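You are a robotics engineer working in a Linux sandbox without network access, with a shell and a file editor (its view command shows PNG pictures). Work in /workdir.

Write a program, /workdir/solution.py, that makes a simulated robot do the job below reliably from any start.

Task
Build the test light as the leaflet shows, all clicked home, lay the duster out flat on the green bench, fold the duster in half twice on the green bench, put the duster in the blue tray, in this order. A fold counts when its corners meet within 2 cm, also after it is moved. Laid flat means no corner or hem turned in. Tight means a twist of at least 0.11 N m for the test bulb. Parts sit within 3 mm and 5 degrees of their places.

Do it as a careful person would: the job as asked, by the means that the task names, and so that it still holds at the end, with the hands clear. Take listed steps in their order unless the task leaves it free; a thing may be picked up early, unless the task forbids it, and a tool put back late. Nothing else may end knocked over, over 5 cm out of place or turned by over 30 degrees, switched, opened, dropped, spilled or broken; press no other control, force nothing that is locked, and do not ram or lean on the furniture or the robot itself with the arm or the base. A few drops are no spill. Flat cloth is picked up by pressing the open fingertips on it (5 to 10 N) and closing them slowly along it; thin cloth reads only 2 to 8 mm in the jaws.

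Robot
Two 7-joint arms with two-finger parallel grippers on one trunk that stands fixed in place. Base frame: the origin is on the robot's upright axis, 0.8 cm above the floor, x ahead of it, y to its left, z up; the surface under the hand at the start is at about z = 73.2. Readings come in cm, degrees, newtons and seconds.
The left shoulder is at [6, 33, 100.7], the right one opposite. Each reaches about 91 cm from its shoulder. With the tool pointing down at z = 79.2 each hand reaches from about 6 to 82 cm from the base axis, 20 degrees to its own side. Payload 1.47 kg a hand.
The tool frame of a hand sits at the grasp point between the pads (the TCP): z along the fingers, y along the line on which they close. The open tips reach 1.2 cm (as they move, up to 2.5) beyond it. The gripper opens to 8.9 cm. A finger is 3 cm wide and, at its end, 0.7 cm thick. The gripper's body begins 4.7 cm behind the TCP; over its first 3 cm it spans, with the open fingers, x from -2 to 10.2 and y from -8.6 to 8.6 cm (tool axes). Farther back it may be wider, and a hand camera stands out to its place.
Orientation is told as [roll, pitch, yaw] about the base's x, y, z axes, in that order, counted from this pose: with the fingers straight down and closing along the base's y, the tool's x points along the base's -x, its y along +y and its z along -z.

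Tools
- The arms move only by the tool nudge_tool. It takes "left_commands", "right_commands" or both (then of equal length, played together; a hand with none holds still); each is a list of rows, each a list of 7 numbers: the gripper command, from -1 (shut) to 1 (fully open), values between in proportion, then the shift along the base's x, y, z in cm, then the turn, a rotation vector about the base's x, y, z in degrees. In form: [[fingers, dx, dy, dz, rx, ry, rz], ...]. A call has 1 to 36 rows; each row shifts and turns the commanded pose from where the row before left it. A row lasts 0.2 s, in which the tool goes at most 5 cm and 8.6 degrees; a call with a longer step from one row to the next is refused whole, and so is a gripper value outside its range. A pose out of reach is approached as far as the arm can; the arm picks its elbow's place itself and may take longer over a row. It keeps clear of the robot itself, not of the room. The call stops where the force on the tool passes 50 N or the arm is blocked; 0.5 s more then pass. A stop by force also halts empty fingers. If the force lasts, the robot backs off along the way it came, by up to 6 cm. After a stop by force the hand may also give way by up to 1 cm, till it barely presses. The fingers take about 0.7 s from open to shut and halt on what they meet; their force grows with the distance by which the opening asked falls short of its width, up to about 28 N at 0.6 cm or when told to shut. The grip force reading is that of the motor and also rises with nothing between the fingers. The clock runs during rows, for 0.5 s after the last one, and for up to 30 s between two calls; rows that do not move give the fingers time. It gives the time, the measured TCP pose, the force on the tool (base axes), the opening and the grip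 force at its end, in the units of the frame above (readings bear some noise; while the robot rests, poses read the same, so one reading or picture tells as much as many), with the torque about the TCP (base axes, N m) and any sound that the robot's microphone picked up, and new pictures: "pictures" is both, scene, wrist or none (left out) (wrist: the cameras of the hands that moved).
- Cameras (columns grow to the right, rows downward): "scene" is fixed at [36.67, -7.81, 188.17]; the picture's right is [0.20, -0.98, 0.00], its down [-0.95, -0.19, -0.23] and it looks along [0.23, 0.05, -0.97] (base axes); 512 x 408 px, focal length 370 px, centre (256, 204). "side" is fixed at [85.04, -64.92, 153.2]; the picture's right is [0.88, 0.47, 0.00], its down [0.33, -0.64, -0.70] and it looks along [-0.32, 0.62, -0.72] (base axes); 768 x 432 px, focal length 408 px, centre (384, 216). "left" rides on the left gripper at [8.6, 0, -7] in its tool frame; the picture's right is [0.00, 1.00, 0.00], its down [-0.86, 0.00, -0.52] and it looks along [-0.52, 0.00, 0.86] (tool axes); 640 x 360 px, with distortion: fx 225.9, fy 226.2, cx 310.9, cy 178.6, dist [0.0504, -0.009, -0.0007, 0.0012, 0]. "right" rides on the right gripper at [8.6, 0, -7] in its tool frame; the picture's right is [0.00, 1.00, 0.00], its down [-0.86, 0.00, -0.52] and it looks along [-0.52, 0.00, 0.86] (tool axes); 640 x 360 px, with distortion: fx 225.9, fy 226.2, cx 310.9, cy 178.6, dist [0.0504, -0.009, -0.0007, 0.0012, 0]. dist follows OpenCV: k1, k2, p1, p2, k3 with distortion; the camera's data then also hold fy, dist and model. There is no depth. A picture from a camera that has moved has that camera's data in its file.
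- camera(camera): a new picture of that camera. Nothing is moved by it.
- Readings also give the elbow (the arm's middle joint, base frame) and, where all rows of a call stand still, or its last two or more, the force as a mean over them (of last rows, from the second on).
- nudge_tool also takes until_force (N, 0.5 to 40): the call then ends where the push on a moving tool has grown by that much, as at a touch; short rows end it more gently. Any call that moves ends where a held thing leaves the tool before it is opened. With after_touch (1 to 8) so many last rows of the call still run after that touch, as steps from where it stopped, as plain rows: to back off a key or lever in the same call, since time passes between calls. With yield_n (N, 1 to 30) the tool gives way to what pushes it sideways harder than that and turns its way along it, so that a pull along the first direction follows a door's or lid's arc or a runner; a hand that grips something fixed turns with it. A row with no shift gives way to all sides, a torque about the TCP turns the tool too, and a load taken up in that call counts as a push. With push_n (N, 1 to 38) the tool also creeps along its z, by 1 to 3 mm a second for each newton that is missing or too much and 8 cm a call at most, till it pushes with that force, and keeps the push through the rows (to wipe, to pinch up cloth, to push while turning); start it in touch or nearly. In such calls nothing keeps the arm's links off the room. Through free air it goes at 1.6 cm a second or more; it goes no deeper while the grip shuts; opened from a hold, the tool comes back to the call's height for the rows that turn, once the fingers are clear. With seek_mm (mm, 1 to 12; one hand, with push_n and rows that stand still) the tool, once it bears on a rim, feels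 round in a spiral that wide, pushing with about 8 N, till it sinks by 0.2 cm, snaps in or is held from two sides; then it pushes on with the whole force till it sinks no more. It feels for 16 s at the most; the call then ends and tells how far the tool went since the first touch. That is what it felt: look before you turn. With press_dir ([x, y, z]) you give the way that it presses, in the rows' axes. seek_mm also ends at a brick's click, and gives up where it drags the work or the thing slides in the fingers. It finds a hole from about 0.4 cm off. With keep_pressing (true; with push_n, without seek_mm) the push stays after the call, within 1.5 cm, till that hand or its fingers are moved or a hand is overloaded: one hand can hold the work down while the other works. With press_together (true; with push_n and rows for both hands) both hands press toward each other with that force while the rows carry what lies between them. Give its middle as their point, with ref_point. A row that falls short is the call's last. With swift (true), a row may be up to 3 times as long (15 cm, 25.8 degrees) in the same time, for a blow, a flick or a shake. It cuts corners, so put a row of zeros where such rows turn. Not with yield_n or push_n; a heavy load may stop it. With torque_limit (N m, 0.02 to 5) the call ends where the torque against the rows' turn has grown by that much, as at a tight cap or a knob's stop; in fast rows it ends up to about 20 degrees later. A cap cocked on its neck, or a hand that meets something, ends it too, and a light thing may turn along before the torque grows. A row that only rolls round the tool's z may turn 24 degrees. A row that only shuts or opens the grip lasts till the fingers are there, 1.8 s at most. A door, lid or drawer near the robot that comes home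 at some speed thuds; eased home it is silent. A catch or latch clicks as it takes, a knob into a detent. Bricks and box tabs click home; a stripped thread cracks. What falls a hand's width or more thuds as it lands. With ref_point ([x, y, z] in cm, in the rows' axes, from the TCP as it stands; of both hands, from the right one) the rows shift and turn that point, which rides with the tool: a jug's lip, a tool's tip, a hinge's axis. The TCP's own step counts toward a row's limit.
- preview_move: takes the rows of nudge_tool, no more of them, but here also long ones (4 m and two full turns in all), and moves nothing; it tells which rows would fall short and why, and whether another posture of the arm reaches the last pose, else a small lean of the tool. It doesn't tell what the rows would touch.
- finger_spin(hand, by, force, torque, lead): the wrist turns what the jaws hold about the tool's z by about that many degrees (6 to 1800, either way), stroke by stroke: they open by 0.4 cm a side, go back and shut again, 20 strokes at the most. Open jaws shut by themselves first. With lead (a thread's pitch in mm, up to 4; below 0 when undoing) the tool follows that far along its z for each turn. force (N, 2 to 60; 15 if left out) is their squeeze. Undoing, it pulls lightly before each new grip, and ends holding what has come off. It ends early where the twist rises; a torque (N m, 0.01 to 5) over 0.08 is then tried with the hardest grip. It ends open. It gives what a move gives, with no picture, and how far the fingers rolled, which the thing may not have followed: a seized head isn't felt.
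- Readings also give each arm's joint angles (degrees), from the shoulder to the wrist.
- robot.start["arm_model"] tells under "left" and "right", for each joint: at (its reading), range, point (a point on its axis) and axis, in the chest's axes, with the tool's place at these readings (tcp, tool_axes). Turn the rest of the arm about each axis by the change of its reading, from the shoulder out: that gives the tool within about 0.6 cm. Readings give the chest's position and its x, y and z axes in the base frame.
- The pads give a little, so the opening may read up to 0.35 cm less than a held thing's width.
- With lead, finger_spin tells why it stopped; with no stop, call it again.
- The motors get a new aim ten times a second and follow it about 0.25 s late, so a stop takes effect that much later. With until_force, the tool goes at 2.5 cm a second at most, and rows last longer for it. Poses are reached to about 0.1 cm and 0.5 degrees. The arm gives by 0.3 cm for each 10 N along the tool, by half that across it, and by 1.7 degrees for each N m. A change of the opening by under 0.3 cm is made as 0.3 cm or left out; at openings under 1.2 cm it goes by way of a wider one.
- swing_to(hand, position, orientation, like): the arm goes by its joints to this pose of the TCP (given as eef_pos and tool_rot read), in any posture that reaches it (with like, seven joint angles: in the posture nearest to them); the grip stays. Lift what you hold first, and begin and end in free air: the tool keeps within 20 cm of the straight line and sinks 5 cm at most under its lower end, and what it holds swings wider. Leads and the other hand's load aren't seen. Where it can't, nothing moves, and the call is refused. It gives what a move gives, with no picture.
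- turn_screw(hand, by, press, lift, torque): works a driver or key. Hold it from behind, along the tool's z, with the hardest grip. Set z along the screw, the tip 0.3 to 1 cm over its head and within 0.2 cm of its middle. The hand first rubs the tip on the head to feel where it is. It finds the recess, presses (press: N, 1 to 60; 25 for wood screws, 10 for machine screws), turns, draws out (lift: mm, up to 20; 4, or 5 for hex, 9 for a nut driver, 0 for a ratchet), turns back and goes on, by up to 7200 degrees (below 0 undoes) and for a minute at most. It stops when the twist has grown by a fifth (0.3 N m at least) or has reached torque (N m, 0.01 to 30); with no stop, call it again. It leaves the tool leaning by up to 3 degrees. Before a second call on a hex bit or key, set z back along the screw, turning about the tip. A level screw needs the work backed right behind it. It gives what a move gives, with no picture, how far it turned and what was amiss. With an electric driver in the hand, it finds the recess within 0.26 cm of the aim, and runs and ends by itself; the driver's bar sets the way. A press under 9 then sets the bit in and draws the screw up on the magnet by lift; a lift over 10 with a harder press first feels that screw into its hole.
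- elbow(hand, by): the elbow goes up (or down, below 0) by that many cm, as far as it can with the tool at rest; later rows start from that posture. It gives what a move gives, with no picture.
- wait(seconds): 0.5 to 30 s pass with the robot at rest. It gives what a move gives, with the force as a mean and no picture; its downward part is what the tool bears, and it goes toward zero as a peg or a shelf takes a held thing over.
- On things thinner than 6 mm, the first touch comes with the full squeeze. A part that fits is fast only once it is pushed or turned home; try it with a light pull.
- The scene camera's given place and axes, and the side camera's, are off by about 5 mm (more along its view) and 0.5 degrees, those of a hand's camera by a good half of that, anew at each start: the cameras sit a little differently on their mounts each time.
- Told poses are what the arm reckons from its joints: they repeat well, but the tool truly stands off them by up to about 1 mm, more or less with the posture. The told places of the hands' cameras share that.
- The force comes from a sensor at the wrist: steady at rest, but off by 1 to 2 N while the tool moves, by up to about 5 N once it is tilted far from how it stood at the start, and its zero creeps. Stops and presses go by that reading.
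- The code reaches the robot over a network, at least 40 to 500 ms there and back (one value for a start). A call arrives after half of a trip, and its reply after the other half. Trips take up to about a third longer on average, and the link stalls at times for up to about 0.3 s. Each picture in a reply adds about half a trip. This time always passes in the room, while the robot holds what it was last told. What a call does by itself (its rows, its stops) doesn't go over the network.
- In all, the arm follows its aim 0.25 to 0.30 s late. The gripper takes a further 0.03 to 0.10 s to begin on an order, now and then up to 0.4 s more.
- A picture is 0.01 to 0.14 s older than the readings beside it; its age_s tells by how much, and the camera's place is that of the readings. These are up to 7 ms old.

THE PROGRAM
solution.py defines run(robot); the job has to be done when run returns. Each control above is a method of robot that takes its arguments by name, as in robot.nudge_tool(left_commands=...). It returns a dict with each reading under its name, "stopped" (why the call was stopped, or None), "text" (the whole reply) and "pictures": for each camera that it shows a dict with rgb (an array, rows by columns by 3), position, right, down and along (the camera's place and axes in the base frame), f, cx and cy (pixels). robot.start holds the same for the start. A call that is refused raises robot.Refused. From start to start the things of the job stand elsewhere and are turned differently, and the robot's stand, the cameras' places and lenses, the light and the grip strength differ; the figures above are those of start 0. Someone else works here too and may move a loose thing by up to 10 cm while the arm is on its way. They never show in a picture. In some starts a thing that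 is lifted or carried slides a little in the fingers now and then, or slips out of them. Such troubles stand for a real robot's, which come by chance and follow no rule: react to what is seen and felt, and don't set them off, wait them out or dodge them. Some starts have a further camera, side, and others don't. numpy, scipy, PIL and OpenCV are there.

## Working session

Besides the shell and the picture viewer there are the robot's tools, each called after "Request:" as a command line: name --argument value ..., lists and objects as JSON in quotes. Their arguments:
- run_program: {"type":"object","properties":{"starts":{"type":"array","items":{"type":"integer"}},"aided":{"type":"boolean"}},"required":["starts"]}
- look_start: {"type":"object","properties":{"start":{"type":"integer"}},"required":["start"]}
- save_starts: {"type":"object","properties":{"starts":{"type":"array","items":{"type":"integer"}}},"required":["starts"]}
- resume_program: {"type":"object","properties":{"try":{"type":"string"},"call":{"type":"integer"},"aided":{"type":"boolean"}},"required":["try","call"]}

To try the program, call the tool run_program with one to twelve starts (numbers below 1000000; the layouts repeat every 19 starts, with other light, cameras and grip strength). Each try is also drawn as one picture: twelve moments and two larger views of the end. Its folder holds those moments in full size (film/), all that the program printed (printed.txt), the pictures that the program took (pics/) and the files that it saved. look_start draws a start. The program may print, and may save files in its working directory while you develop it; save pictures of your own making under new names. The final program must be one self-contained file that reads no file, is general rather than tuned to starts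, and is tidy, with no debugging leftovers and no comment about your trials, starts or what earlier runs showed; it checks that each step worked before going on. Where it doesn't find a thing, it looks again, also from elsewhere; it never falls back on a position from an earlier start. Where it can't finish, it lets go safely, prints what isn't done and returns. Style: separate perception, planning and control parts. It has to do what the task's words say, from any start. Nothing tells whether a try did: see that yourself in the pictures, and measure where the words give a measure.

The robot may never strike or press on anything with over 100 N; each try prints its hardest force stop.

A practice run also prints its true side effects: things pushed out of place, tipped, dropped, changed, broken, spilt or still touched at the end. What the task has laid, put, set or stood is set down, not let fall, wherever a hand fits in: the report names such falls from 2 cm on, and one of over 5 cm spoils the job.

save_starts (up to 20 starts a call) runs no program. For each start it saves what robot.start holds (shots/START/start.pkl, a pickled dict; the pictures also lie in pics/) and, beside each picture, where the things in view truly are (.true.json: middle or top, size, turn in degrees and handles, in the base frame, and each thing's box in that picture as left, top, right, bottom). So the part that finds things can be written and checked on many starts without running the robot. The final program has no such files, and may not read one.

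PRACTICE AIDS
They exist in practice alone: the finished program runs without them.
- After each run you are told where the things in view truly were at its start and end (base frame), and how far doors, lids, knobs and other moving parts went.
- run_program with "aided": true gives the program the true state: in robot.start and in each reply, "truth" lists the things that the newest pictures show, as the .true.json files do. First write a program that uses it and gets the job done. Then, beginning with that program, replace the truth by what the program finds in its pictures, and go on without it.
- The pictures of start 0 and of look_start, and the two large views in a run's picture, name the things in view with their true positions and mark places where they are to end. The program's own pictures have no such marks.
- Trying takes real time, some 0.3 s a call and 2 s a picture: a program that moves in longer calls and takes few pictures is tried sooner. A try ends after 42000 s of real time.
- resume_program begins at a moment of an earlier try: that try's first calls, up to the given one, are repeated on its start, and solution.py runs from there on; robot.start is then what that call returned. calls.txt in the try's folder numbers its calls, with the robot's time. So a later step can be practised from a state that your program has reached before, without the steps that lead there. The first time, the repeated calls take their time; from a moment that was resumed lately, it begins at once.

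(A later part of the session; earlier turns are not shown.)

View /workdir/view/a.png

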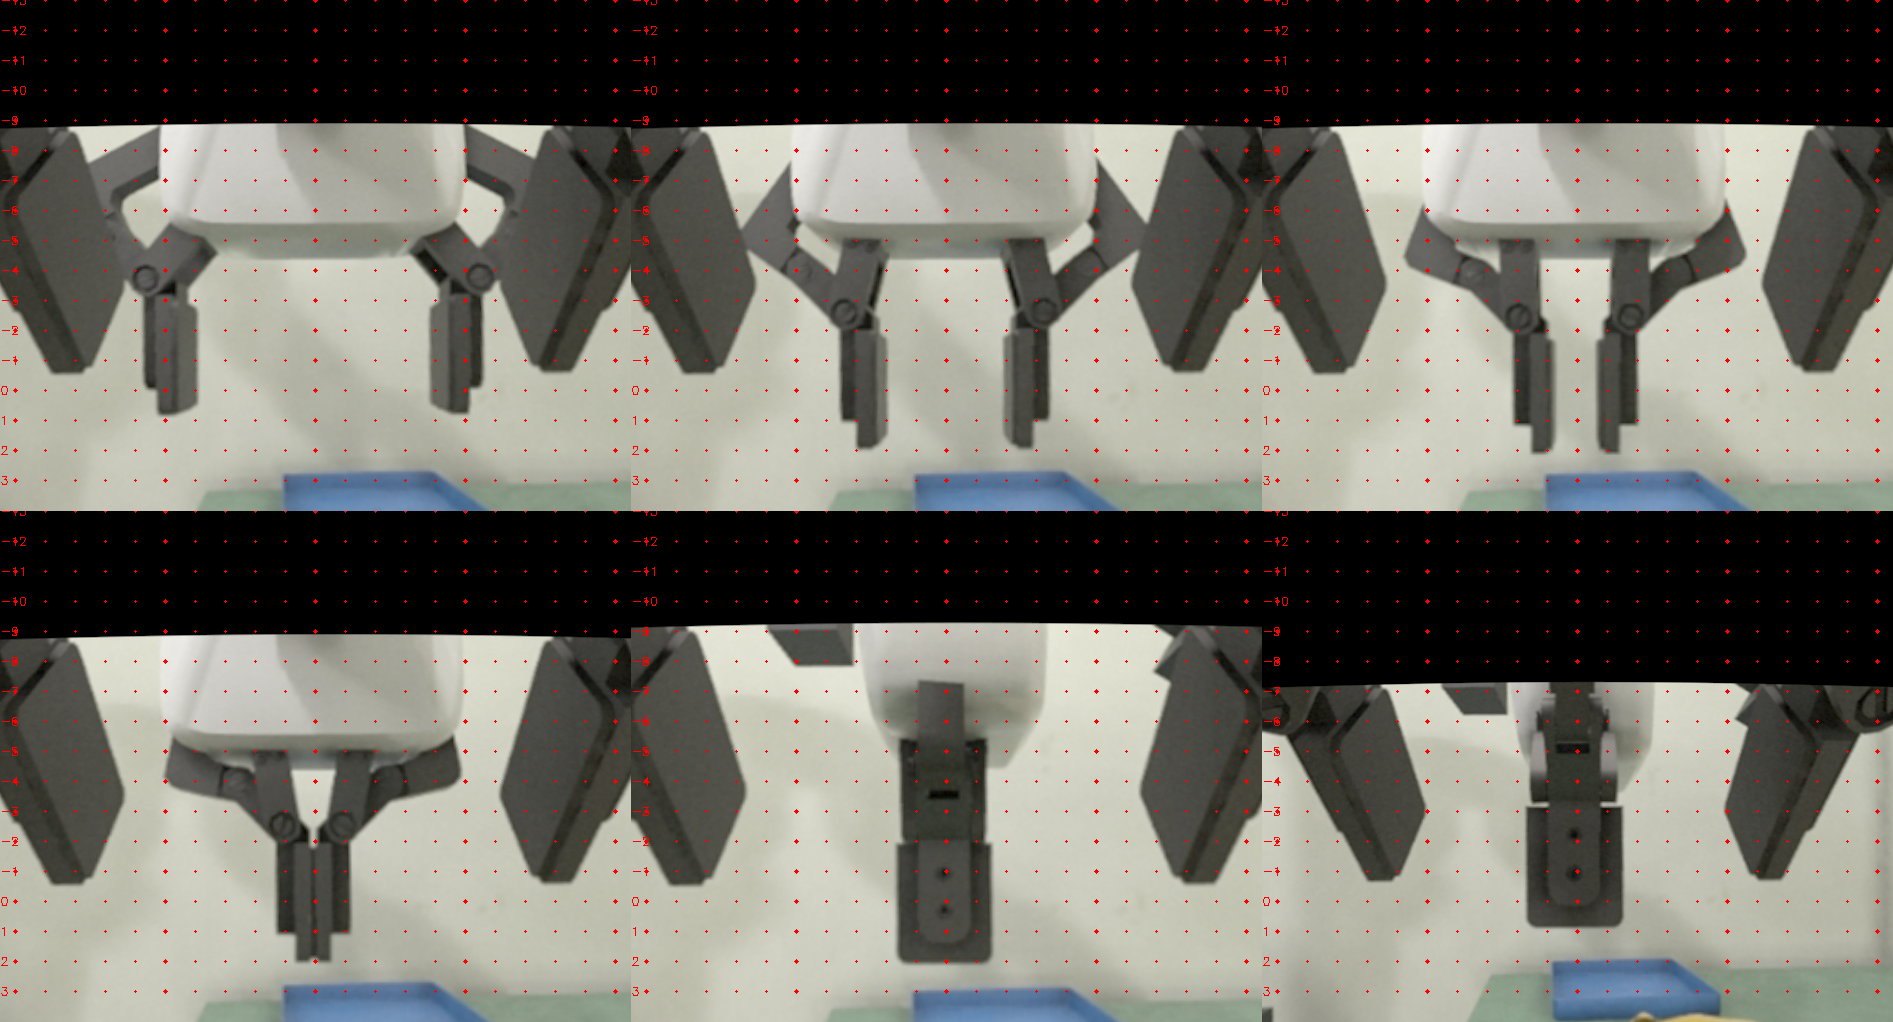

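View /workdir/view/b.png

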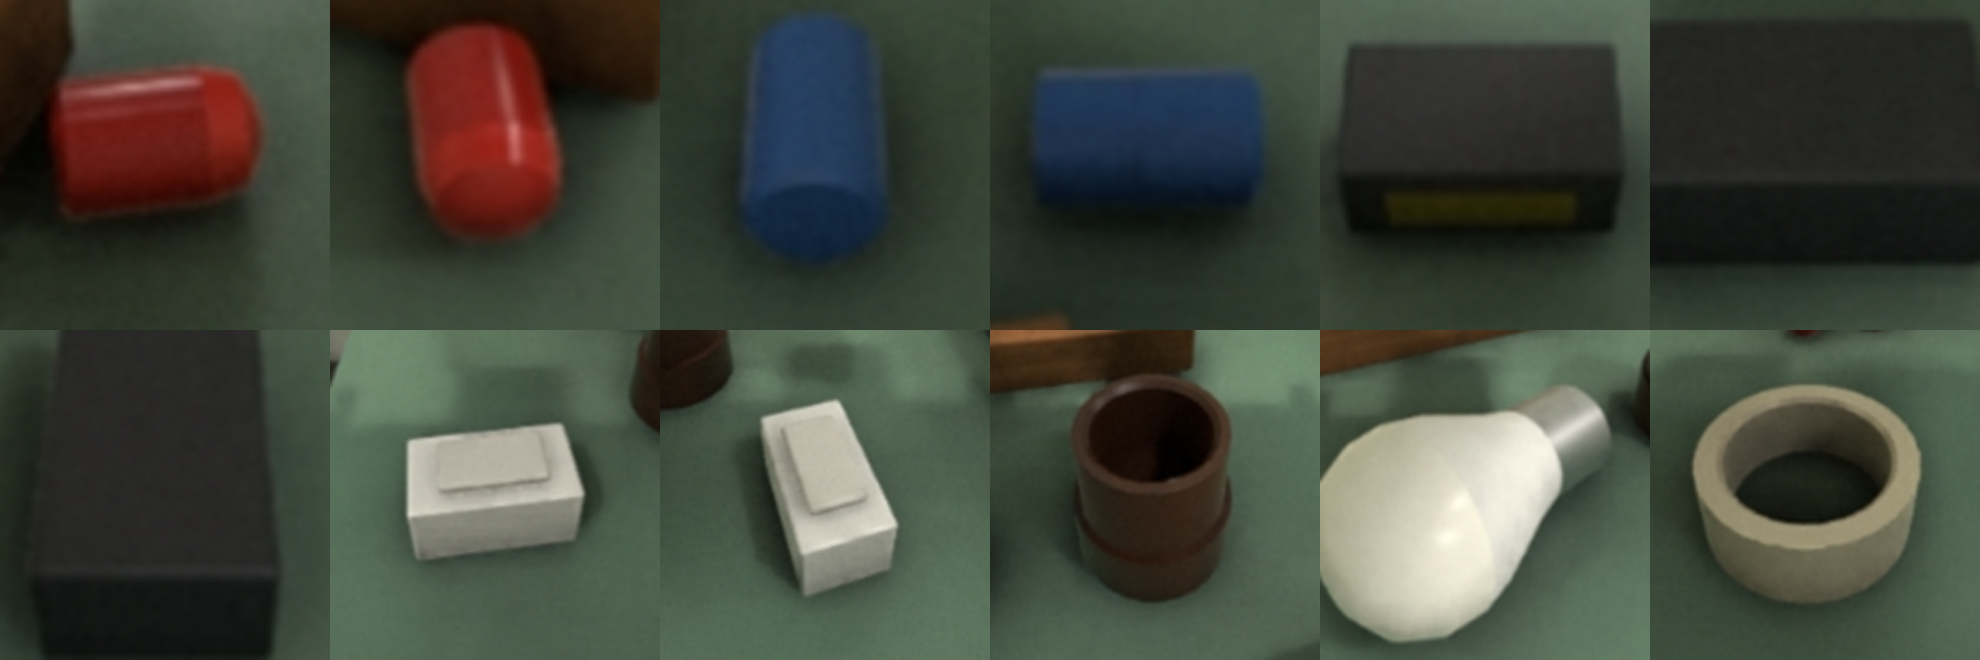

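```bash
cd /workdir
python - <<'E'
s=open('src/60_hand.py').read()
s=s.replace("""        self.mount = inverse(self.pose) @ View.told_pose(link.robot.start["pictures"][side])
""","""        self.told_mount = inverse(self.pose) @ View.told_pose(link.robot.start["pictures"][side])
        self.mount = self.told_mount
        self.commanded = None
""")
s=s.replace("""    @property
    def opening(self):""","""    @property
    def aim(self):
        \"\"\"The pose that the next row starts from.\"\"\"
        if self.commanded is not None and length(self.commanded[:3, 3] - self.read("eef_pos")) < 0.25:
            return inverse(self.frame) @ self.commanded
        return self.pose

    @property
    def opening(self):""")
s=s.replace("""            if reply["stopped"]:
                break
        return reply
""","""            if reply["stopped"] or "push_n" in options:
                self.commanded = None
            if reply["stopped"]:
                break
        return reply
""")
s=s.replace("poses = [self.pose]","poses = [self.aim]").replace("""        reply = self.play([self.row(a, b""","""        self.commanded = self.frame @ poses[-1]
        reply = self.play([self.row(a, b""")
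s=s.replace("""        target = self.frame @ pose
""","""        target = self.commanded = self.frame @ pose
""")
s=s.replace("""        return View(picture, self.pose @ self.mount, self.pose, self.opening)""","""        tool = inverse(self.frame) @ View.told_pose(picture) @ inverse(self.told_mount)
        return View(picture, tool @ self.mount, tool, self.opening)""")
open('src/60_hand.py','w').write(s)
E
cat >> dev/hooks.py <<'E'
def extra(r): return ' | '.join(l for l in r['text'].split('\n') if not l.startswith(('left_','right_','chest','clock')))
def fix_start(robot):
    """resume support"""
    d=pickle.load(open(f'/workdir/shots/{start_id()%19}/start.pkl','rb'))
    if 'arm_model' not in robot.start or robot.start.get('clock',1)>0:
        r=robot.wait(seconds=1); r['arm_model']=d['arm_model']
        r['pictures']={c:robot.camera(camera=c)['pictures'][c] for c in('left','right','scene')}
        robot.start=r
E
cat > dev/e2.py <<'E'
def run(robot):
    fix_start(robot)
    L=Link(robot); T=shot_truth(start_id()); F=true_frame(T); TRUTH.update(T)
    l,r=Hand(L,'left'),Hand(L,'right'); l.frame=r.frame=F
    pos=lambda n:apply(inverse(F),TRUTH[n]['centre'])
    def rep(tag,n,x=None,pic=True):
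        x=x or L.reading
        if pic: v=l.view(); keep(v,tag,c=pos(n))
        log(_N[0],tag,n,pos(n),TRUTH[n]['yaw'],TRUTH[n]['tilt'],'tip',r.pose[:3,3]+r.pose[:3,2]*tip_reach(r.opening),'w',r.opening,'F',r.read('wrist_force'),'T',r.read('ft_torque'),extra(x))
    tipp=lambda p,R,w:pose_of(np.array(p,float)-R[:,2]*tip_reach(w),R)
    r.swing(pose_of([-15,-10,25],attitude(30)))
    l.swing(pose_of([-2,24,12],attitude(100,heading(-80)*30)))
    def pick(P,w): r.swing(raised(P,14)); r.move(raised(P,4),opening=min(w+2,8.88)); r.move(P,step=1,until_force=6); r.fingers(w+.5,0,0)
    def insert(n,seat,R,w,h,rim,force=25):
        P=tipp([*seat,rim+h+0.4],R,w); r.move(pose_of(at_height(r.pose[:3,3],P[2,3]+2),r.aim[:3,:3]),raised(P,2)); r.move(P,step=1,until_force=5); rep('over',n)
        x=r.move(raised(P,-6),step=.2,until_force=3); rep('touch',n,x)
        x=r.fingers(0,0,0,push_n=force,seek_mm=4); rep('seek',n,x)
        x=r.fingers(*[0]*8,push_n=36); rep('push',n,x,False)
        r.fingers(w+1,w+1); r.move(raised(r.pose,8)); rep('left',n)
    R=attitude(0)
    pick(tipp(at_height(pos('bulb holder'),2.2),attitude(80),3.4),3.4); rep('pick','bulb holder',pic=False)
    insert('bulb holder',(0,5.5),R,3.4,2.2,3.1)
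    pick(tipp(at_height(pos('skirt ring'),.4),R,4.6),4.6); rep('pick','skirt ring',pic=False)
    insert('skirt ring',(0.2,5.5),R,4.6,.4,6.5)
    n='test bulb'; v=l.view(); c=pos(n)
    d=heading(-60+4)   # toward the cap
    v=r.view(); keep(v,'b',c=c)
    d=heading(-66); ax=np.r_[-d*np.sin(np.radians(80)),np.cos(np.radians(80))]; g=c+ax*1.65
    pick(pose_of(g+UP*1.0,attitude(24+0)@np.eye(3)),6.8) if False else pick(pose_of(g+UP*1.0,attitude(-66)),4.5)
    rep('pick',n); G=np.array([-13,12,g[2]+1.05]); r.move(raised(r.aim,4),pose_of(G+UP*4,attitude(60)),pose_of(G,attitude(60))); r.fingers(7,7); rep('laid',n)
    d=heading(60); ax=np.r_[-d*np.sin(np.radians(80)),np.cos(np.radians(80))]; g=pos(n)+ax*1.65
    R1=attitude(60,d*50); P=pose_of(g-R1[:,2]*1.3,R1); r.move(raised(r.aim,2),raised(P,2),P); r.fingers(5,0,0); rep('tiltpick',n)
    R2=attitude(60,-d*30); s=pos('bulb holder'); Q=pose_of(at_height(s,6.5+5.55+.5)-R2[:,2]*1.3,R2)
    r.move(raised(P,11),Q); rep('over',n)
    x=r.move(raised(Q,-4),step=.2,until_force=3); rep('touch',n,x)
    r.fingers(6.5,6.5); rep('let go',n)
    g=at_height(s,pos(n)[2]+1.65); r.move(pose_of(g+UP*1.0,attitude(30))); rep('upright',n)
    for i in range(6):
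        x=L.call('finger_spin',hand='right',by=360,lead=3,torque=0.15); rep('spin',n,x)
        if x['stopped']: break
E
./build.sh dev/e2.py
cat > dev/crops.py <<'E'
import sys
sys.path.insert(0,'/workdir/dev')
from lib import *
from mont import mont
ims=[]; lab=[]; s=int(sys.argv[2])
for f in sorted(glob.glob(f'/workdir/runs/{sys.argv[1]}/v/*.pkl')):
    v=loadv(f)
    if 'c' not in v.d: continue
    im=cv2.getRectSubPix(v.rgb[...,::-1].copy(),(s,s),tuple(np.clip(v.project(v.d['c']),0,[639,359]))); ims.append(cv2.resize(im,(240,240),interpolation=cv2.INTER_CUBIC)[::-1,::-1]); lab.append(f.split('/')[-1][:-4])
cv2.imwrite('/workdir/view/a.png',mont(ims,8,1,lab))
E
```

```text
(no output)
```

Request:
run_program --starts '[0]' --aided true

```text
start 0: the program ran to its end; ended at 111 s after 55 calls; force stops 1, the hardest at 50 N; side effects: wl bulb is still touched; picture: runs/012_start0/film.png
truly, at the start (base frame, cm): skirt ring middle [49.9, 7.2, 74.1], turned -20.0 degrees; bulb holder middle [47.7, -13.7, 75.2], turned -111.0 degrees; test bulb middle [46.7, -5.9, 75.1], turned -150.0 degrees; switch module middle [41.1, -17.2, 74.4], turned -87.0 degrees; fuse bridge middle [73.8, -14.7, 73.9], turned 166.0 degrees; pilot neon middle [56.5, 2.7, 73.9], turned -66.0 degrees; probe terminal middle [74.8, -7.2, 73.9], turned -104.0 degrees; duster middle [63.7, 20.2, 75.1], its own corners [[54.6, 23.7, 73.3], [59.8, 17.1, 73.3], [67.5, 6.4, 74.4], [69.7, 28.3, 73.3]], 32% lying open; green bench top [69.8, -27.5, 73.2], turned -94.0 degrees; blue tray top [60.3, 47.0, 73.6], turned -94.0 degrees; solder reel middle [55.4, -38.4, 77.5], turned -94.0 degrees; folded beige shorts middle [52.0, -40.7, 75.6], turned -93.0 degrees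; folded beige shorts middle [50.0, -42.1, 74.0], turned -96.0 degrees; red tape middle [48.3, -46.4, 77.4], turned -94.0 degrees
truly, at the end (base frame, cm): skirt ring middle [59.2, -2.8, 78.1], turned -19.0 degrees; bulb holder middle [59.1, -2.9, 77.4], turned 163.0 degrees; test bulb middle [59.1, -2.9, 81.9], turned -139.0 degrees; switch module middle [41.1, -17.2, 74.4], turned -87.0 degrees; fuse bridge middle [73.8, -14.7, 73.9], turned 166.0 degrees; pilot neon middle [56.5, 2.7, 73.9], turned -66.0 degrees; probe terminal middle [74.8, -7.2, 73.9], turned -104.0 degrees; duster middle [63.7, 20.2, 75.1], its own corners [[54.6, 23.7, 73.3], [59.8, 17.1, 73.3], [67.5, 6.4, 74.4], [69.7, 28.3, 73.3]], 32% lying open; green bench top [69.8, -27.5, 73.2], turned -94.0 degrees; blue tray top [60.3, 47.0, 73.6], turned -94.0 degrees; blue tray middle [60.3, 47.0, 74.6], turned -94.0 degrees; leaflet middle [93.1, -8.1, 86.5], turned -97.0 degrees; solder reel middle [55.4, -38.4, 77.5], turned -94.0 degrees; folded beige shorts middle [52.0, -40.7, 75.6], turned -93.0 degrees; folded beige shorts middle [50.0, -42.1, 74.0], turned -96.0 degrees
```

```bash
cd /workdir && cat runs/012_start0/log.txt; python dev/crops.py 012_start0 140
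```

```text
  12 6 pick bulb holder [-10.81  -6.48   2.  ] -111.0 0 tip [-10.86  -6.51   2.26] w 3.35 F [0.1 0.2 0.1] T [-0.04  0.    0.  ] right joints allow a turn about the tool's z of: [270.0, -160.0]
  19 9 over bulb holder [-0.01  5.41  5.5 ] 163.0 0 tip [0.01 5.48 5.66] w 3.31 F [ 0.2  0.1 -0.3] T [-0.02  0.02  0.  ] right joints allow a turn about the tool's z of: [170.0, -230.0]
  22 11 touch bulb holder [0.08 5.51 4.8 ] 163.0 0 tip [0.07 5.52 5.04] w 3.31 F [ 0.1 -0.2  0.3] T [0.   0.03 0.  ] right joints allow a turn about the tool's z of: [170.0, -230.0] | stopped in row 6 (right hand): the force on the tool changed by as much as was asked; the commanded pose now lies on the row's line, as far along as the tool got
  33    # 12 nudge_tool STOPPED stopped in row 3 (right hand): it sank and bears again, or is held from two sides; the commanded pose is now the measured one
  34 13 seek bulb holder [-0.2   5.19  4.4 ] 163.0 1 tip [-0.21  5.19  4.56] w 3.31 F [-0.1 -0.5  1.3] T [0.01 0.   0.  ] right joints allow a turn about the tool's z of: [170.0, -230.0] | the right tool went since the first touch: [-0.27, -0.29, -0.48] | stopped in row 3 (right hand): it sank and bears again, or is held from two sides; the commanded pose is now the measured one
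  37 14 push bulb holder [-0.19  5.09  4.2 ] 163.0 0 tip [-0.04  5.13  4.02] w 3.28 F [-15.2 -10.5  35.8] T [-0.22  0.45  0.15] right joints allow a turn about the tool's z of: [170.0, -230.0] | heard: snap
  42 17 left bulb holder [-0.19  5.09  4.2 ] 163.0 0 tip [-0.19  5.19  9.76] w 4.39 F [0.1 0.  0. ] T [-0.01  0.01  0.  ] right joints allow a turn about the tool's z of: [160.0, -230.0]
  48 21 pick skirt ring [-9.97 14.53  0.9 ] -20.0 0 tip [-10.07  14.51   0.37] w 4.45 F [ 0.2  0.2 -0.1] T [-0.02  0.01  0.01] right joints allow a turn about the tool's z of: [160.0, -250.0]
  53 24 over skirt ring [0.19 5.42 7.8 ] -20.0 0 tip [0.13 5.46 7.25] w 4.45 F [ 0.2  0.1 -0.2] T [-0.02  0.03  0.  ] right joints allow a turn about the tool's z of: [170.0, -230.0]
  56 26 touch skirt ring [0.28 5.53 7.1 ] -20.0 0 tip [0.22 5.51 6.6 ] w 4.45 F [0.2 0.  0.4] T [-0.01  0.03  0.  ] right joints allow a turn about the tool's z of: [170.0, -230.0] | stopped in row 6 (right hand): the force on the tool changed by as much as was asked; the commanded pose now lies on the row's line, as far along as the tool got
  80    # 27 nudge_tool STOPPED stopped in row 3 (right hand): it sank and bears again, or is held from two sides; the commanded pose is now the measured one
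  81 28 seek skirt ring [-0.3   5.19  4.9 ] -20.0 0 tip [-0.29  5.21  4.39] w 4.45 F [-0.3 -0.9  1.4] T [0.   0.01 0.  ] right joints allow a turn about the tool's z of: [170.0, -240.0] | the right tool went since the first touch: [-0.61, -0.28, -2.21] | stopped in row 3 (right hand): it sank and bears again, or is held from two sides; the commanded pose is now the measured one
  84    # 29 nudge_tool STOPPED stopped in row 8 (right hand): the force on the tool passed its limit at 50 N (the readings are from after the stop); the commanded pose is now the measured one
  84 29 push skirt ring [-0.2   5.19  5.  ] -19.0 1 tip [0.2  5.22 2.85] w 4.39 F [-0.1 -0.5  0.5] T [-0.01 -0.02  0.01] right joints allow a turn about the tool's z of: [170.0, -240.0] | stops so far: 1, the hardest at 50 N | stopped in row 8 (right hand): the force on the tool passed its limit at 50 N (the readings are from after the stop); the commanded pose is now the measured one
  87 32 left skirt ring [-0.2   5.19  4.9 ] -19.0 1 tip [ 0.18  5.16 10.93] w 5.6 F [ 0.   0.  -0.6] T [-0.02 -0.01  0.01] right joints allow a turn about the tool's z of: [170.0, -230.0] | stops so far: 1, the hardest at 50 N
  95 39 pick test bulb [-12.35   1.24   1.9 ] -149.0 80 tip [-13.04   2.71   0.84] w 4.45 F [ 0.1 -0.2  0.1] T [0.04 0.02 0.  ] right joints allow a turn about the tool's z of: [110.0, -320.0] | stops so far: 1, the hardest at 50 N
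 103 42 laid test bulb [-12.2   13.38   1.9 ] -22.0 80 tip [-13.06  12.     1.27] w 6.99 F [-0.1  0.1 -0.3] T [-0.01 -0.02 -0.01] right joints allow a turn about the tool's z of: [220.0, -200.0] | stops so far: 1, the hardest at 50 N
 107 45 tiltpick test bulb [-12.2   13.38   1.9 ] -22.0 80 tip [-12.66  12.71   1.43] w 4.45 F [0.1 0.  0.2] T [-0.06  0.05 -0.03] right joints allow a turn about the tool's z of: [310.0, -280.0] | stops so far: 1, the hardest at 50 N
 113 47 over test bulb [-1.04  5.84 10.9 ] 18.0 5 tip [-1.4   5.25 11.56] w 4.45 F [ 0.3 -0.2 -0.6] T [ 0.03  0.04 -0.01] right hand out of reach, approached as far as the arm can: row 13 (row 13: the arm is stretched; short by 1.0 cm and 5.0 degrees) | right joints allow a turn about the tool's z of: [190.0, -160.0] | stops so far: 1, the hardest at 50 N
 116 49 touch test bulb [-0.82  5.55 10.2 ] 18.0 4 tip [-1.2   4.99 10.85] w 4.45 F [-0.1 -0.2  0.4] T [0.01 0.02 0.02] right joints allow a turn about the tool's z of: [200.0, -160.0] | stops so far: 1, the hardest at 50 N | stopped in row 6 (right hand): the force on the tool changed by as much as was asked; the commanded pose now lies on the row's line, as far along as the tool got
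 118 51 let go test bulb [-0.3   5.19 10.  ] 17.0 9 tip [-1.17  5.22 11.14] w 6.47 F [ 0.1 -0.3 -0.5] T [0.02 0.02 0.01] right joints allow a turn about the tool's z of: [200.0, -160.0] | stops so far: 1, the hardest at 50 N
 122 53 upright test bulb [0.24 4.72 9.7 ] 1.0 18 tip [-0.18  5.07 10.68] w 6.47 F [ 0.1 -0.3 -0.2] T [ 0.01  0.01 -0.02] right joints allow a turn about the tool's z of: [170.0, -210.0] | stops so far: 1, the hardest at 50 N
 139    # 54 finger_spin STOPPED it has come off its thread and is still held
 140 55 spin test bulb [-0.19  5.09  8.7 ] -139.0 0 tip [-0.19  5.   10.58] w 4.24 F [ 0.  -0.2 -0.3] T [0.   0.01 0.  ] heard: pop | stops so far: 1, the hardest at 50 N | fingers rolled: 150.0 | strokes: 3 | stopped: it has come off its thread and is still held
```

View /workdir/view/a.png

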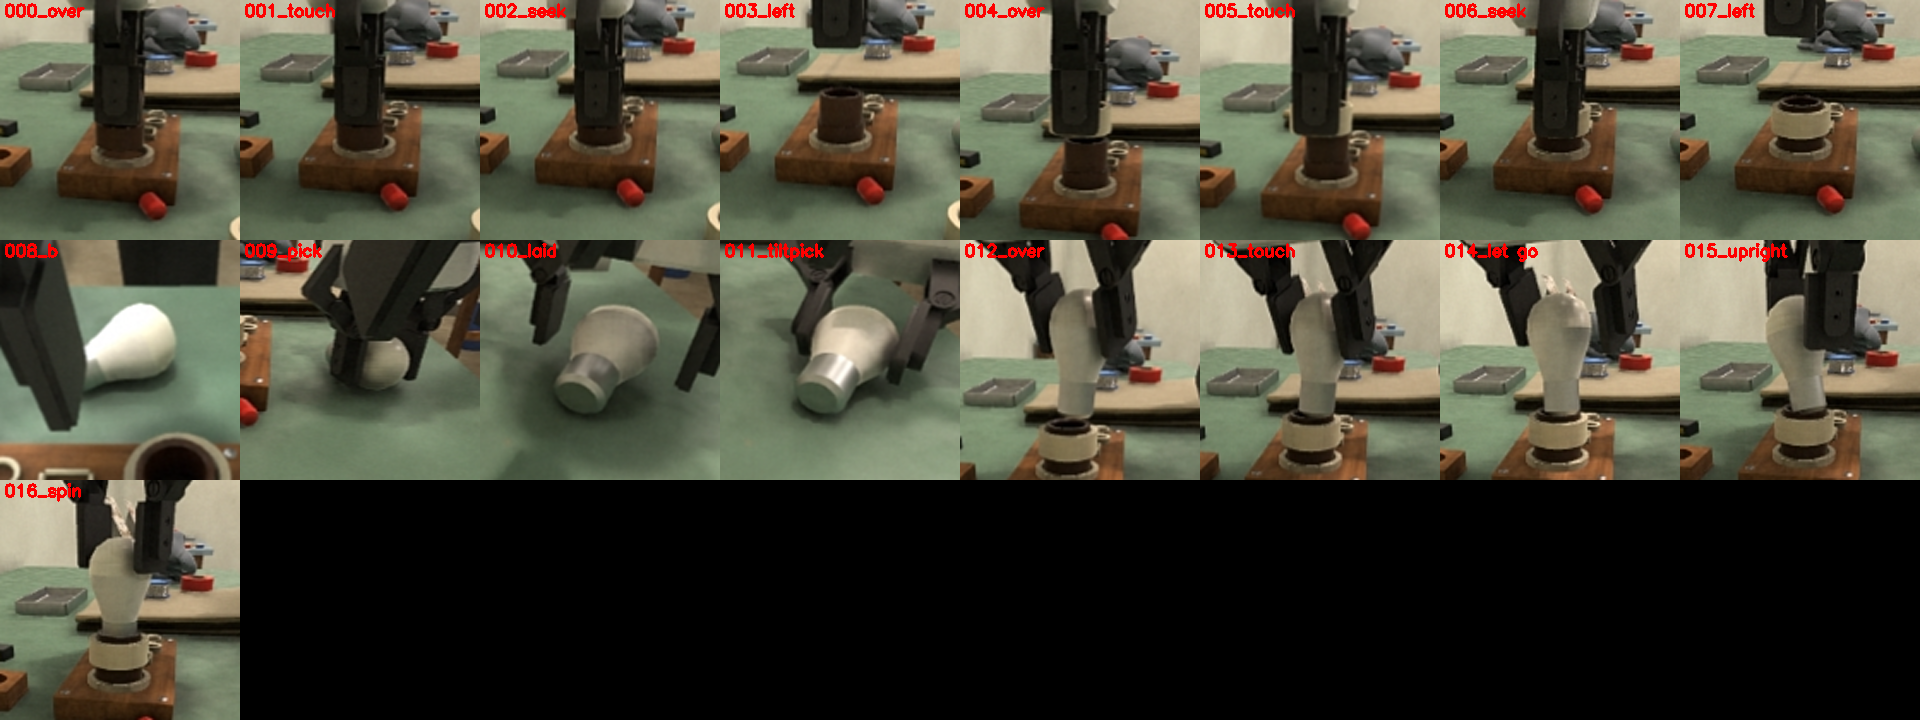

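```bash
cd /workdir && sed -i 's/pose_of(\[-12.2,18.7,0\])/pose_of([-12.39,18.32,0])/' dev/hooks.py && sed -i "s/('left_','right_','chest','clock')/('left_','right_','chest','clock','right joints','left joints','stops so far')/; s/if r.get('stopped') and 'asked' not in r\['stopped'\]/if r.get('stopped') and 'asked' not in r['stopped'] and 'seek_mm' not in kw/; s/def extra(r): return ' | '.join(l for/def extra(r): return ' | '.join(l.split('; the commanded')[0] for/" dev/hooks.py && cat > dev/e2.py <<'E'
def run(robot):
    fix_start(robot)
    L=Link(robot); T=shot_truth(start_id()); F=true_frame(T); TRUTH.update(T)
    l,r=Hand(L,'left'),Hand(L,'right'); l.frame=r.frame=F
    pos=lambda n:apply(inverse(F),TRUTH[n]['centre'])
    def rep(tag,n,x=None,pic=True):
        x=x or L.reading
        if pic: v=(l if n in('skirt ring','test bulb') else r).view(); keep(v,tag,c=pos(n))
        log(_N[0],tag,n.split()[-1],pos(n),TRUTH[n]['yaw'],TRUTH[n]['tilt'],'tip',r.pose[:3,3]+r.pose[:3,2]*tip_reach(r.opening),'w',r.opening,'F',r.read('wrist_force'),extra(x))
    tipp=lambda p,R,w:pose_of(np.array(p,float)-R[:,2]*tip_reach(w),R)
    def pick(P,w): r.move(pose_of(at_height(r.aim[:3,3],18),r.aim[:3,:3])); r.swing(raised(P,15)); r.move(raised(P,3),opening=min(w+1.6,8.88)); r.move(P,step=1,until_force=6); r.fingers(w+.5,0,0)
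    def press(n,seat,top,w,R):
        r.move(tipp([*seat,top+.5],R,w)); r.fingers(w,w); r.move(tipp([*seat,top+.1],R,w)); x=r.fingers(*[w]*10,push_n=37); rep('press',n,x); r.move(raised(r.pose,4)); rep('left',n)
    def insert(n,seat,R,w,h,rim,top):
        P=tipp([*seat,rim+h+0.4],R,w); r.move(pose_of(at_height(r.pose[:3,3],17),r.aim[:3,:3]),pose_of(at_height(P[:3,3],17),R),raised(P,1)); r.move(P,step=1,until_force=5); rep('over',n)
        x=r.move(raised(P,-2),step=.2,until_force=3); rep('touch',n,x)
        if pos(n)[2]>top/2+1.1+.3: x=r.fingers(0,0,0,push_n=10,seek_mm=4); rep('seek',n,x)
        r.fingers(w+.8,w+.8); press(n,seat,top+.2,0,R)
    R=attitude(0)
    r.asked=5.6; press('skirt ring',(0,5.5),5.8,3.7,R)
    n='test bulb'; c=pos(n)
    d=heading(-56); ax=np.r_[-d*np.sin(np.radians(80)),np.cos(np.radians(80))]; g=c+ax*1.65
    R1=attitude(-56,d*58); P=pose_of(g-R1[:,2]*1.3,R1); pick(P,4.5); rep('tiltpick',n)
    R2=attitude(-100,-heading(-100)*22); Q=pose_of([0,5.5,6.2+5.55+.5]-R2[:,2]*1.3,R2)
    r.move(raised(P,11),Q); rep('over',n)
    x=r.move(raised(Q,-4),step=.2,until_force=3); rep('touch',n,x)
    r.fingers(7,7); rep('let go',n)
    g=np.array([0,5.5,pos(n)[2]+1.65]); r.move(pose_of(g+UP*1.0,attitude(30))); rep('upright',n)
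    for i in range(6):
        x=L.call('finger_spin',hand='right',by=360,lead=3,torque=0.15); rep('spin',n,x)
        if x['stopped']: break
    r.fingers(7,7)
    n='switch module'; pick(tipp(at_height(pos(n),.9),attitude(7),2.2),2.2); insert(n,(0,-.5),R,2.2,.9,2.8,4.5)
    def stand(n,az,L_,w,S,az2):
        c=pos(n); d=heading(az); a=57; R1=attitude(az,d*a); corner=np.r_[c[:2]-d*(L_/2-.4),.1]; P=tipp(corner+R1[:,0]*1.55,R1,w); pick(P,w); rep('tiltpick',n)
        R2=attitude(az2,-heading(az2)*(90-a)); M=R2@R1.T; Q=pose_of(np.r_[S,L_/2]+M@(P[:3,3]-c),R2)
        r.move(raised(P,14),raised(Q,14),raised(Q,.7)); rep('above',n); x=r.move(raised(Q,-.5),step=.15,until_force=2); rep('touch',n,x); r.fingers(w+.4,w+1.5,w+1.5); r.move(raised(Q,3)); rep('stood',n)
    n='fuse bridge'; stand(n,-10-90,2.2,3.6,(-14,0),-90)
    pick(tipp(at_height(pos(n),.9),attitude(0-90),1.4),1.4); insert(n,(2.1,-5.9),attitude(-90),1.4,.9,2.8,4.4)
    n='probe terminal'; c=pos(n); pick(tipp(at_height(c,.15),attitude(-100),1.4),1.4); Q=tipp([-14,0,.17],attitude(0),1.4); r.move(raised(r.aim,14),raised(Q,14),Q); r.fingers(3,3); rep('laid',n)
    stand(n,0,2.2,1.4,(-14,0),0)
    pick(tipp(at_height(pos(n),1.0),attitude(-90),1.4),1.4); insert(n,(-2,-7),attitude(-90),1.4,1.0,2.9,4.4)
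E
./build.sh dev/e2.py
```

```text
(no output)
```

Request:
resume_program --try "012_start0" --call 32 --aided true

```text
start 0: the program crashed; ended at 79 s after 12 calls; force stops 1, the hardest at 50 N; side effects: none; picture: runs/013_start0/film.png
truly, at the start (base frame, cm): skirt ring middle [49.9, 7.2, 74.1], turned -20.0 degrees; bulb holder middle [47.7, -13.7, 75.2], turned -111.0 degrees; test bulb middle [46.7, -5.9, 75.1], turned -150.0 degrees; switch module middle [41.1, -17.2, 74.4], turned -87.0 degrees; fuse bridge middle [73.8, -14.7, 73.9], turned 166.0 degrees; pilot neon middle [56.5, 2.7, 73.9], turned -66.0 degrees; probe terminal middle [74.8, -7.2, 73.9], turned -104.0 degrees; duster middle [63.7, 20.2, 75.1], its own corners [[54.6, 23.7, 73.3], [59.8, 17.1, 73.3], [67.5, 6.4, 74.4], [69.7, 28.3, 73.3]], 32% lying open; green bench top [69.8, -27.5, 73.2], turned -94.0 degrees; blue tray top [60.3, 47.0, 73.6], turned -94.0 degrees; solder reel middle [55.4, -38.4, 77.5], turned -94.0 degrees; folded beige shorts middle [52.0, -40.7, 75.6], turned -93.0 degrees; folded beige shorts middle [50.0, -42.1, 74.0], turned -96.0 degrees; red tape middle [48.3, -46.4, 77.4], turned -94.0 degrees
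truly, at the end (base frame, cm): skirt ring middle [59.3, -2.7, 78.4], turned -20.0 degrees; bulb holder middle [59.1, -2.9, 77.7], turned 160.0 degrees; test bulb middle [46.7, -5.9, 75.1], turned -150.0 degrees; switch module middle [41.1, -17.2, 74.4], turned -87.0 degrees; fuse bridge middle [73.8, -14.7, 73.9], turned 166.0 degrees; pilot neon middle [56.5, 2.7, 73.9], turned -66.0 degrees; probe terminal middle [74.8, -7.2, 73.9], turned -104.0 degrees; duster middle [63.7, 20.2, 75.1], its own corners [[54.6, 23.7, 73.3], [59.8, 17.1, 73.3], [67.5, 6.4, 74.4], [69.7, 28.3, 73.3]], 32% lying open; green bench top [69.8, -27.5, 73.2], turned -94.0 degrees; blue tray top [60.3, 47.0, 73.6], turned -94.0 degrees; blue tray middle [60.3, 47.0, 74.6], turned -94.0 degrees; leaflet middle [93.1, -8.1, 86.5], turned -97.0 degrees; solder reel middle [55.4, -38.4, 77.5], turned -94.0 degrees; folded beige shorts middle [52.0, -40.7, 75.6], turned -93.0 degrees; folded beige shorts middle [50.0, -42.1, 74.0], turned -96.0 degrees
Traceback (most recent call last):
  File "solution.py", line 391, in run
    R1=attitude(-56,d*58); P=pose_of(g-R1[:,2]*1.3,R1); pick(P,4.5); rep('tiltpick',n)
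                                                        ~~~~^^^^^^^
  File "solution.py", line 379, in pick
    def pick(P,w): r.move(pose_of(at_height(r.aim[:3,3],18),r.aim[:3,:3])); r.swing(raised(P,15)); r.move(raised(P,3),opening=min(w+1.6,8.88)); r.move(P,step=1,until_force=6); r.fingers(w+.5,0,0)
                   ~~~~~~^^^^^^^^^^^^^^^^^^^^^^^^^^^^^^^^^^^^^^^^^^^^^^^^^
  File "solution.py", line 304, in move
    raise Mishap(reply["stopped"])
<run_path>.Mishap: stopped in row 1 (right hand): the held thing left the tool; the commanded pose is now the measured one
```

```bash
cd /workdir && cat runs/013_start0/log.txt | sed 's/stopped in row . (right hand): the force on the tool changed by as much as was asked/TOUCH/'; python dev/crops.py 013_start0 140
```

```text
  99 5 press ring [0.   5.47 5.1 ] -18.0 6 tip [0.25 5.67 5.75] w 4.0 F [-12.1  -6.4  36.1] 
 102 7 left ring [0.19 5.69 5.2 ] -20.0 11 tip [0.04 5.57 7.52] w 4.72 F [ 0.3 -0.2 -0.3] heard: pop
 103    # 8 nudge_tool STOPPED stopped in row 1 (right hand): the held thing left the tool; the commanded pose is now the measured one
```

View /workdir/view/a.png

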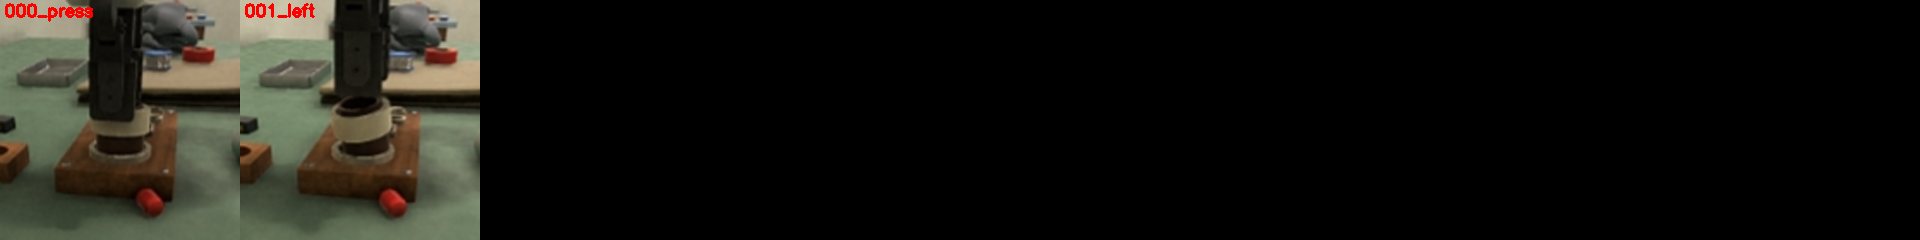

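```bash
cd /workdir && cat > /tmp/w.py <<'E'
import sys
sys.path.insert(0,'dev')
from lib import *
from mont import mont
ims=[]
a=cv2.imread('runs/002_start0/pics/008_right.png')[::-1,::-1]; ims.append(cv2.resize(a[:300,:440],None,fx=2.2,fy=2.2,interpolation=cv2.INTER_CUBIC))
a=cv2.imread('runs/002_start0/pics/006_right.png')[::-1,::-1]; ims.append(cv2.resize(a[:255,170:545],None,fx=2.58,fy=2.58,interpolation=cv2.INTER_CUBIC))
top=mont(ims,2); ims=[]
for key,prof,c in (('holder',[(1.9,0),(1.9,1.8),(1.7,1.8),(1.7,4),(1.35,4)],[-.0,0.05,0]),('ring',[(2.3,0),(2.3,1.8),(1.8,1.8)],[0,0,0])):
    v=loadv(glob.glob(f'runs/011_start0/v/*{key}.pkl')[0]); o=v.project(v.d['c']); k=6
    im=cv2.resize(cv2.getRectSubPix(v.rgb[...,::-1].copy(),(120,120),tuple(o)),None,fx=k,fy=k,interpolation=cv2.INTER_CUBIC); im=(255*(im/255)**0.55).astype(np.uint8)
    for r,z in prof:
        for p in (v.project(at_height(v.d['c'][:2]+r*heading(np.arange(0,360,10)),z)+c)-o+60)*k: cv2.circle(im,tuple(p.astype(int)),1,(0,255,255),-1)
    ims.append(im[::-1,::-1])
cv2.imwrite('view/a.png',mont([top,mont(ims,2)],1))
E
python /tmp/w.py
```

```text
(no output)
```

View /workdir/view/a.png

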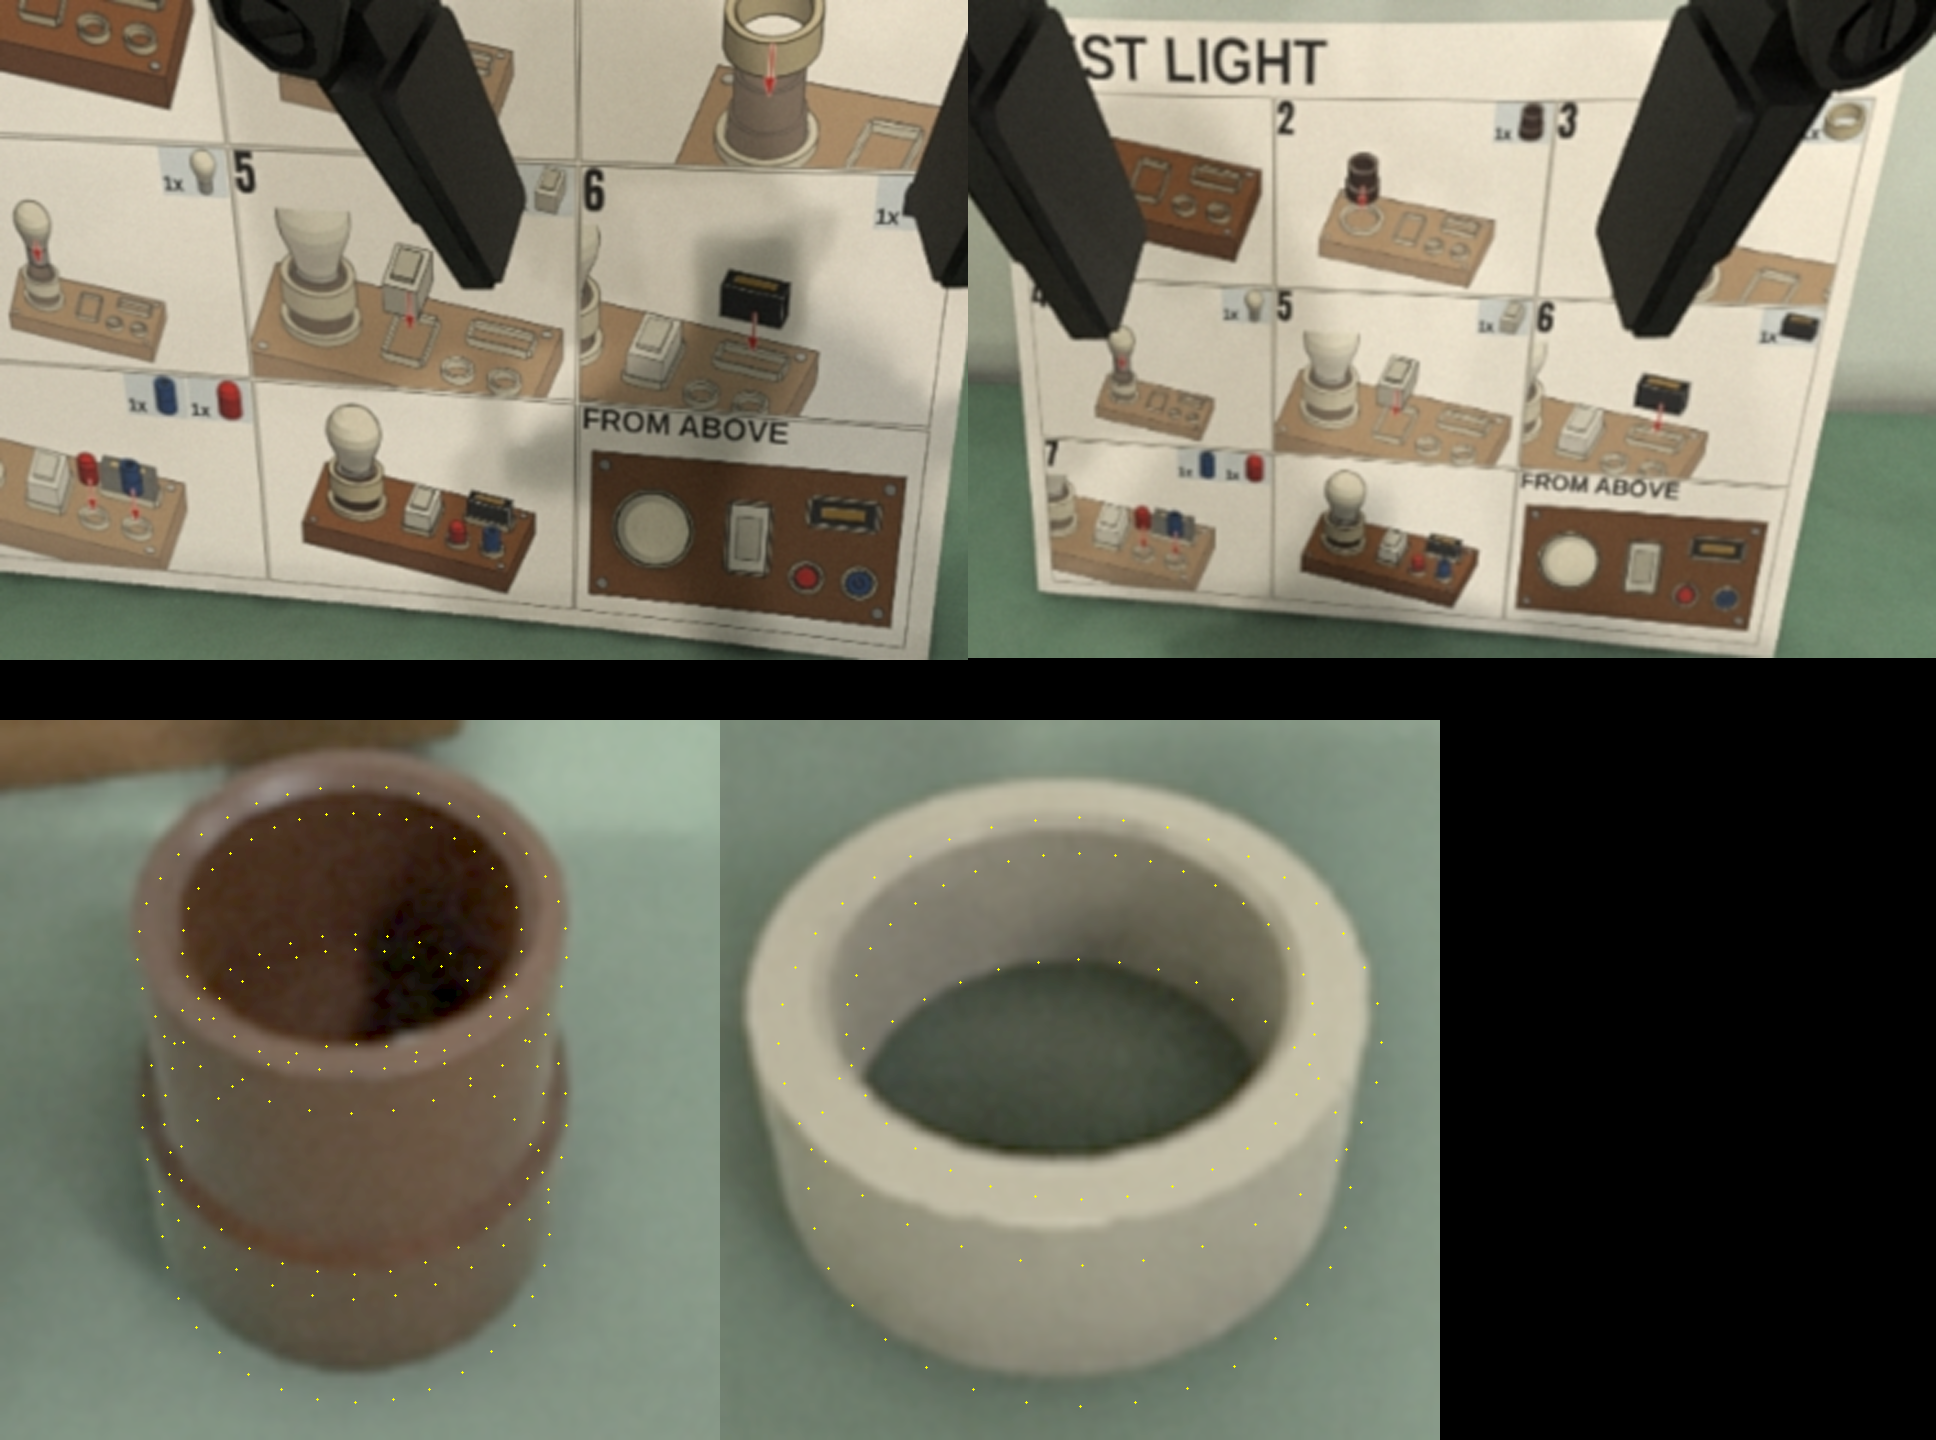

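```bash
cd /workdir
python - <<'E'
s=open('dev/e2.py').read()
s=s.replace("r.asked=5.6; press('skirt ring',(0,5.5),5.8,3.7,R)","r.asked=5.6")
s=s.replace("x=r.fingers(*[w]*10,push_n=37); rep('press',n,x); r.move(raised(r.pose,4)); rep('left',n)","""
        if n=='fuse bridge': x=r.fingers(*[w]*10,push_n=37,yield_n=2); rep('yield',n,x)
        else:
            for f in (10,18,26,32,37):
                d=r.read('wrist_force')*[.015,.015,0]
                x=r.play([[-1,*map(float,d),0,0,0]]+[[-1,0,0,0,0,0,0]]*5,push_n=f); rep('press',n,x,False)
        r.move(raised(r.pose,4)); rep('left',n)""").replace("w)); \n","w))\n")
open('dev/e2.py','w').write(s)
E
./build.sh dev/e2.py
```

```text
(no output)
```

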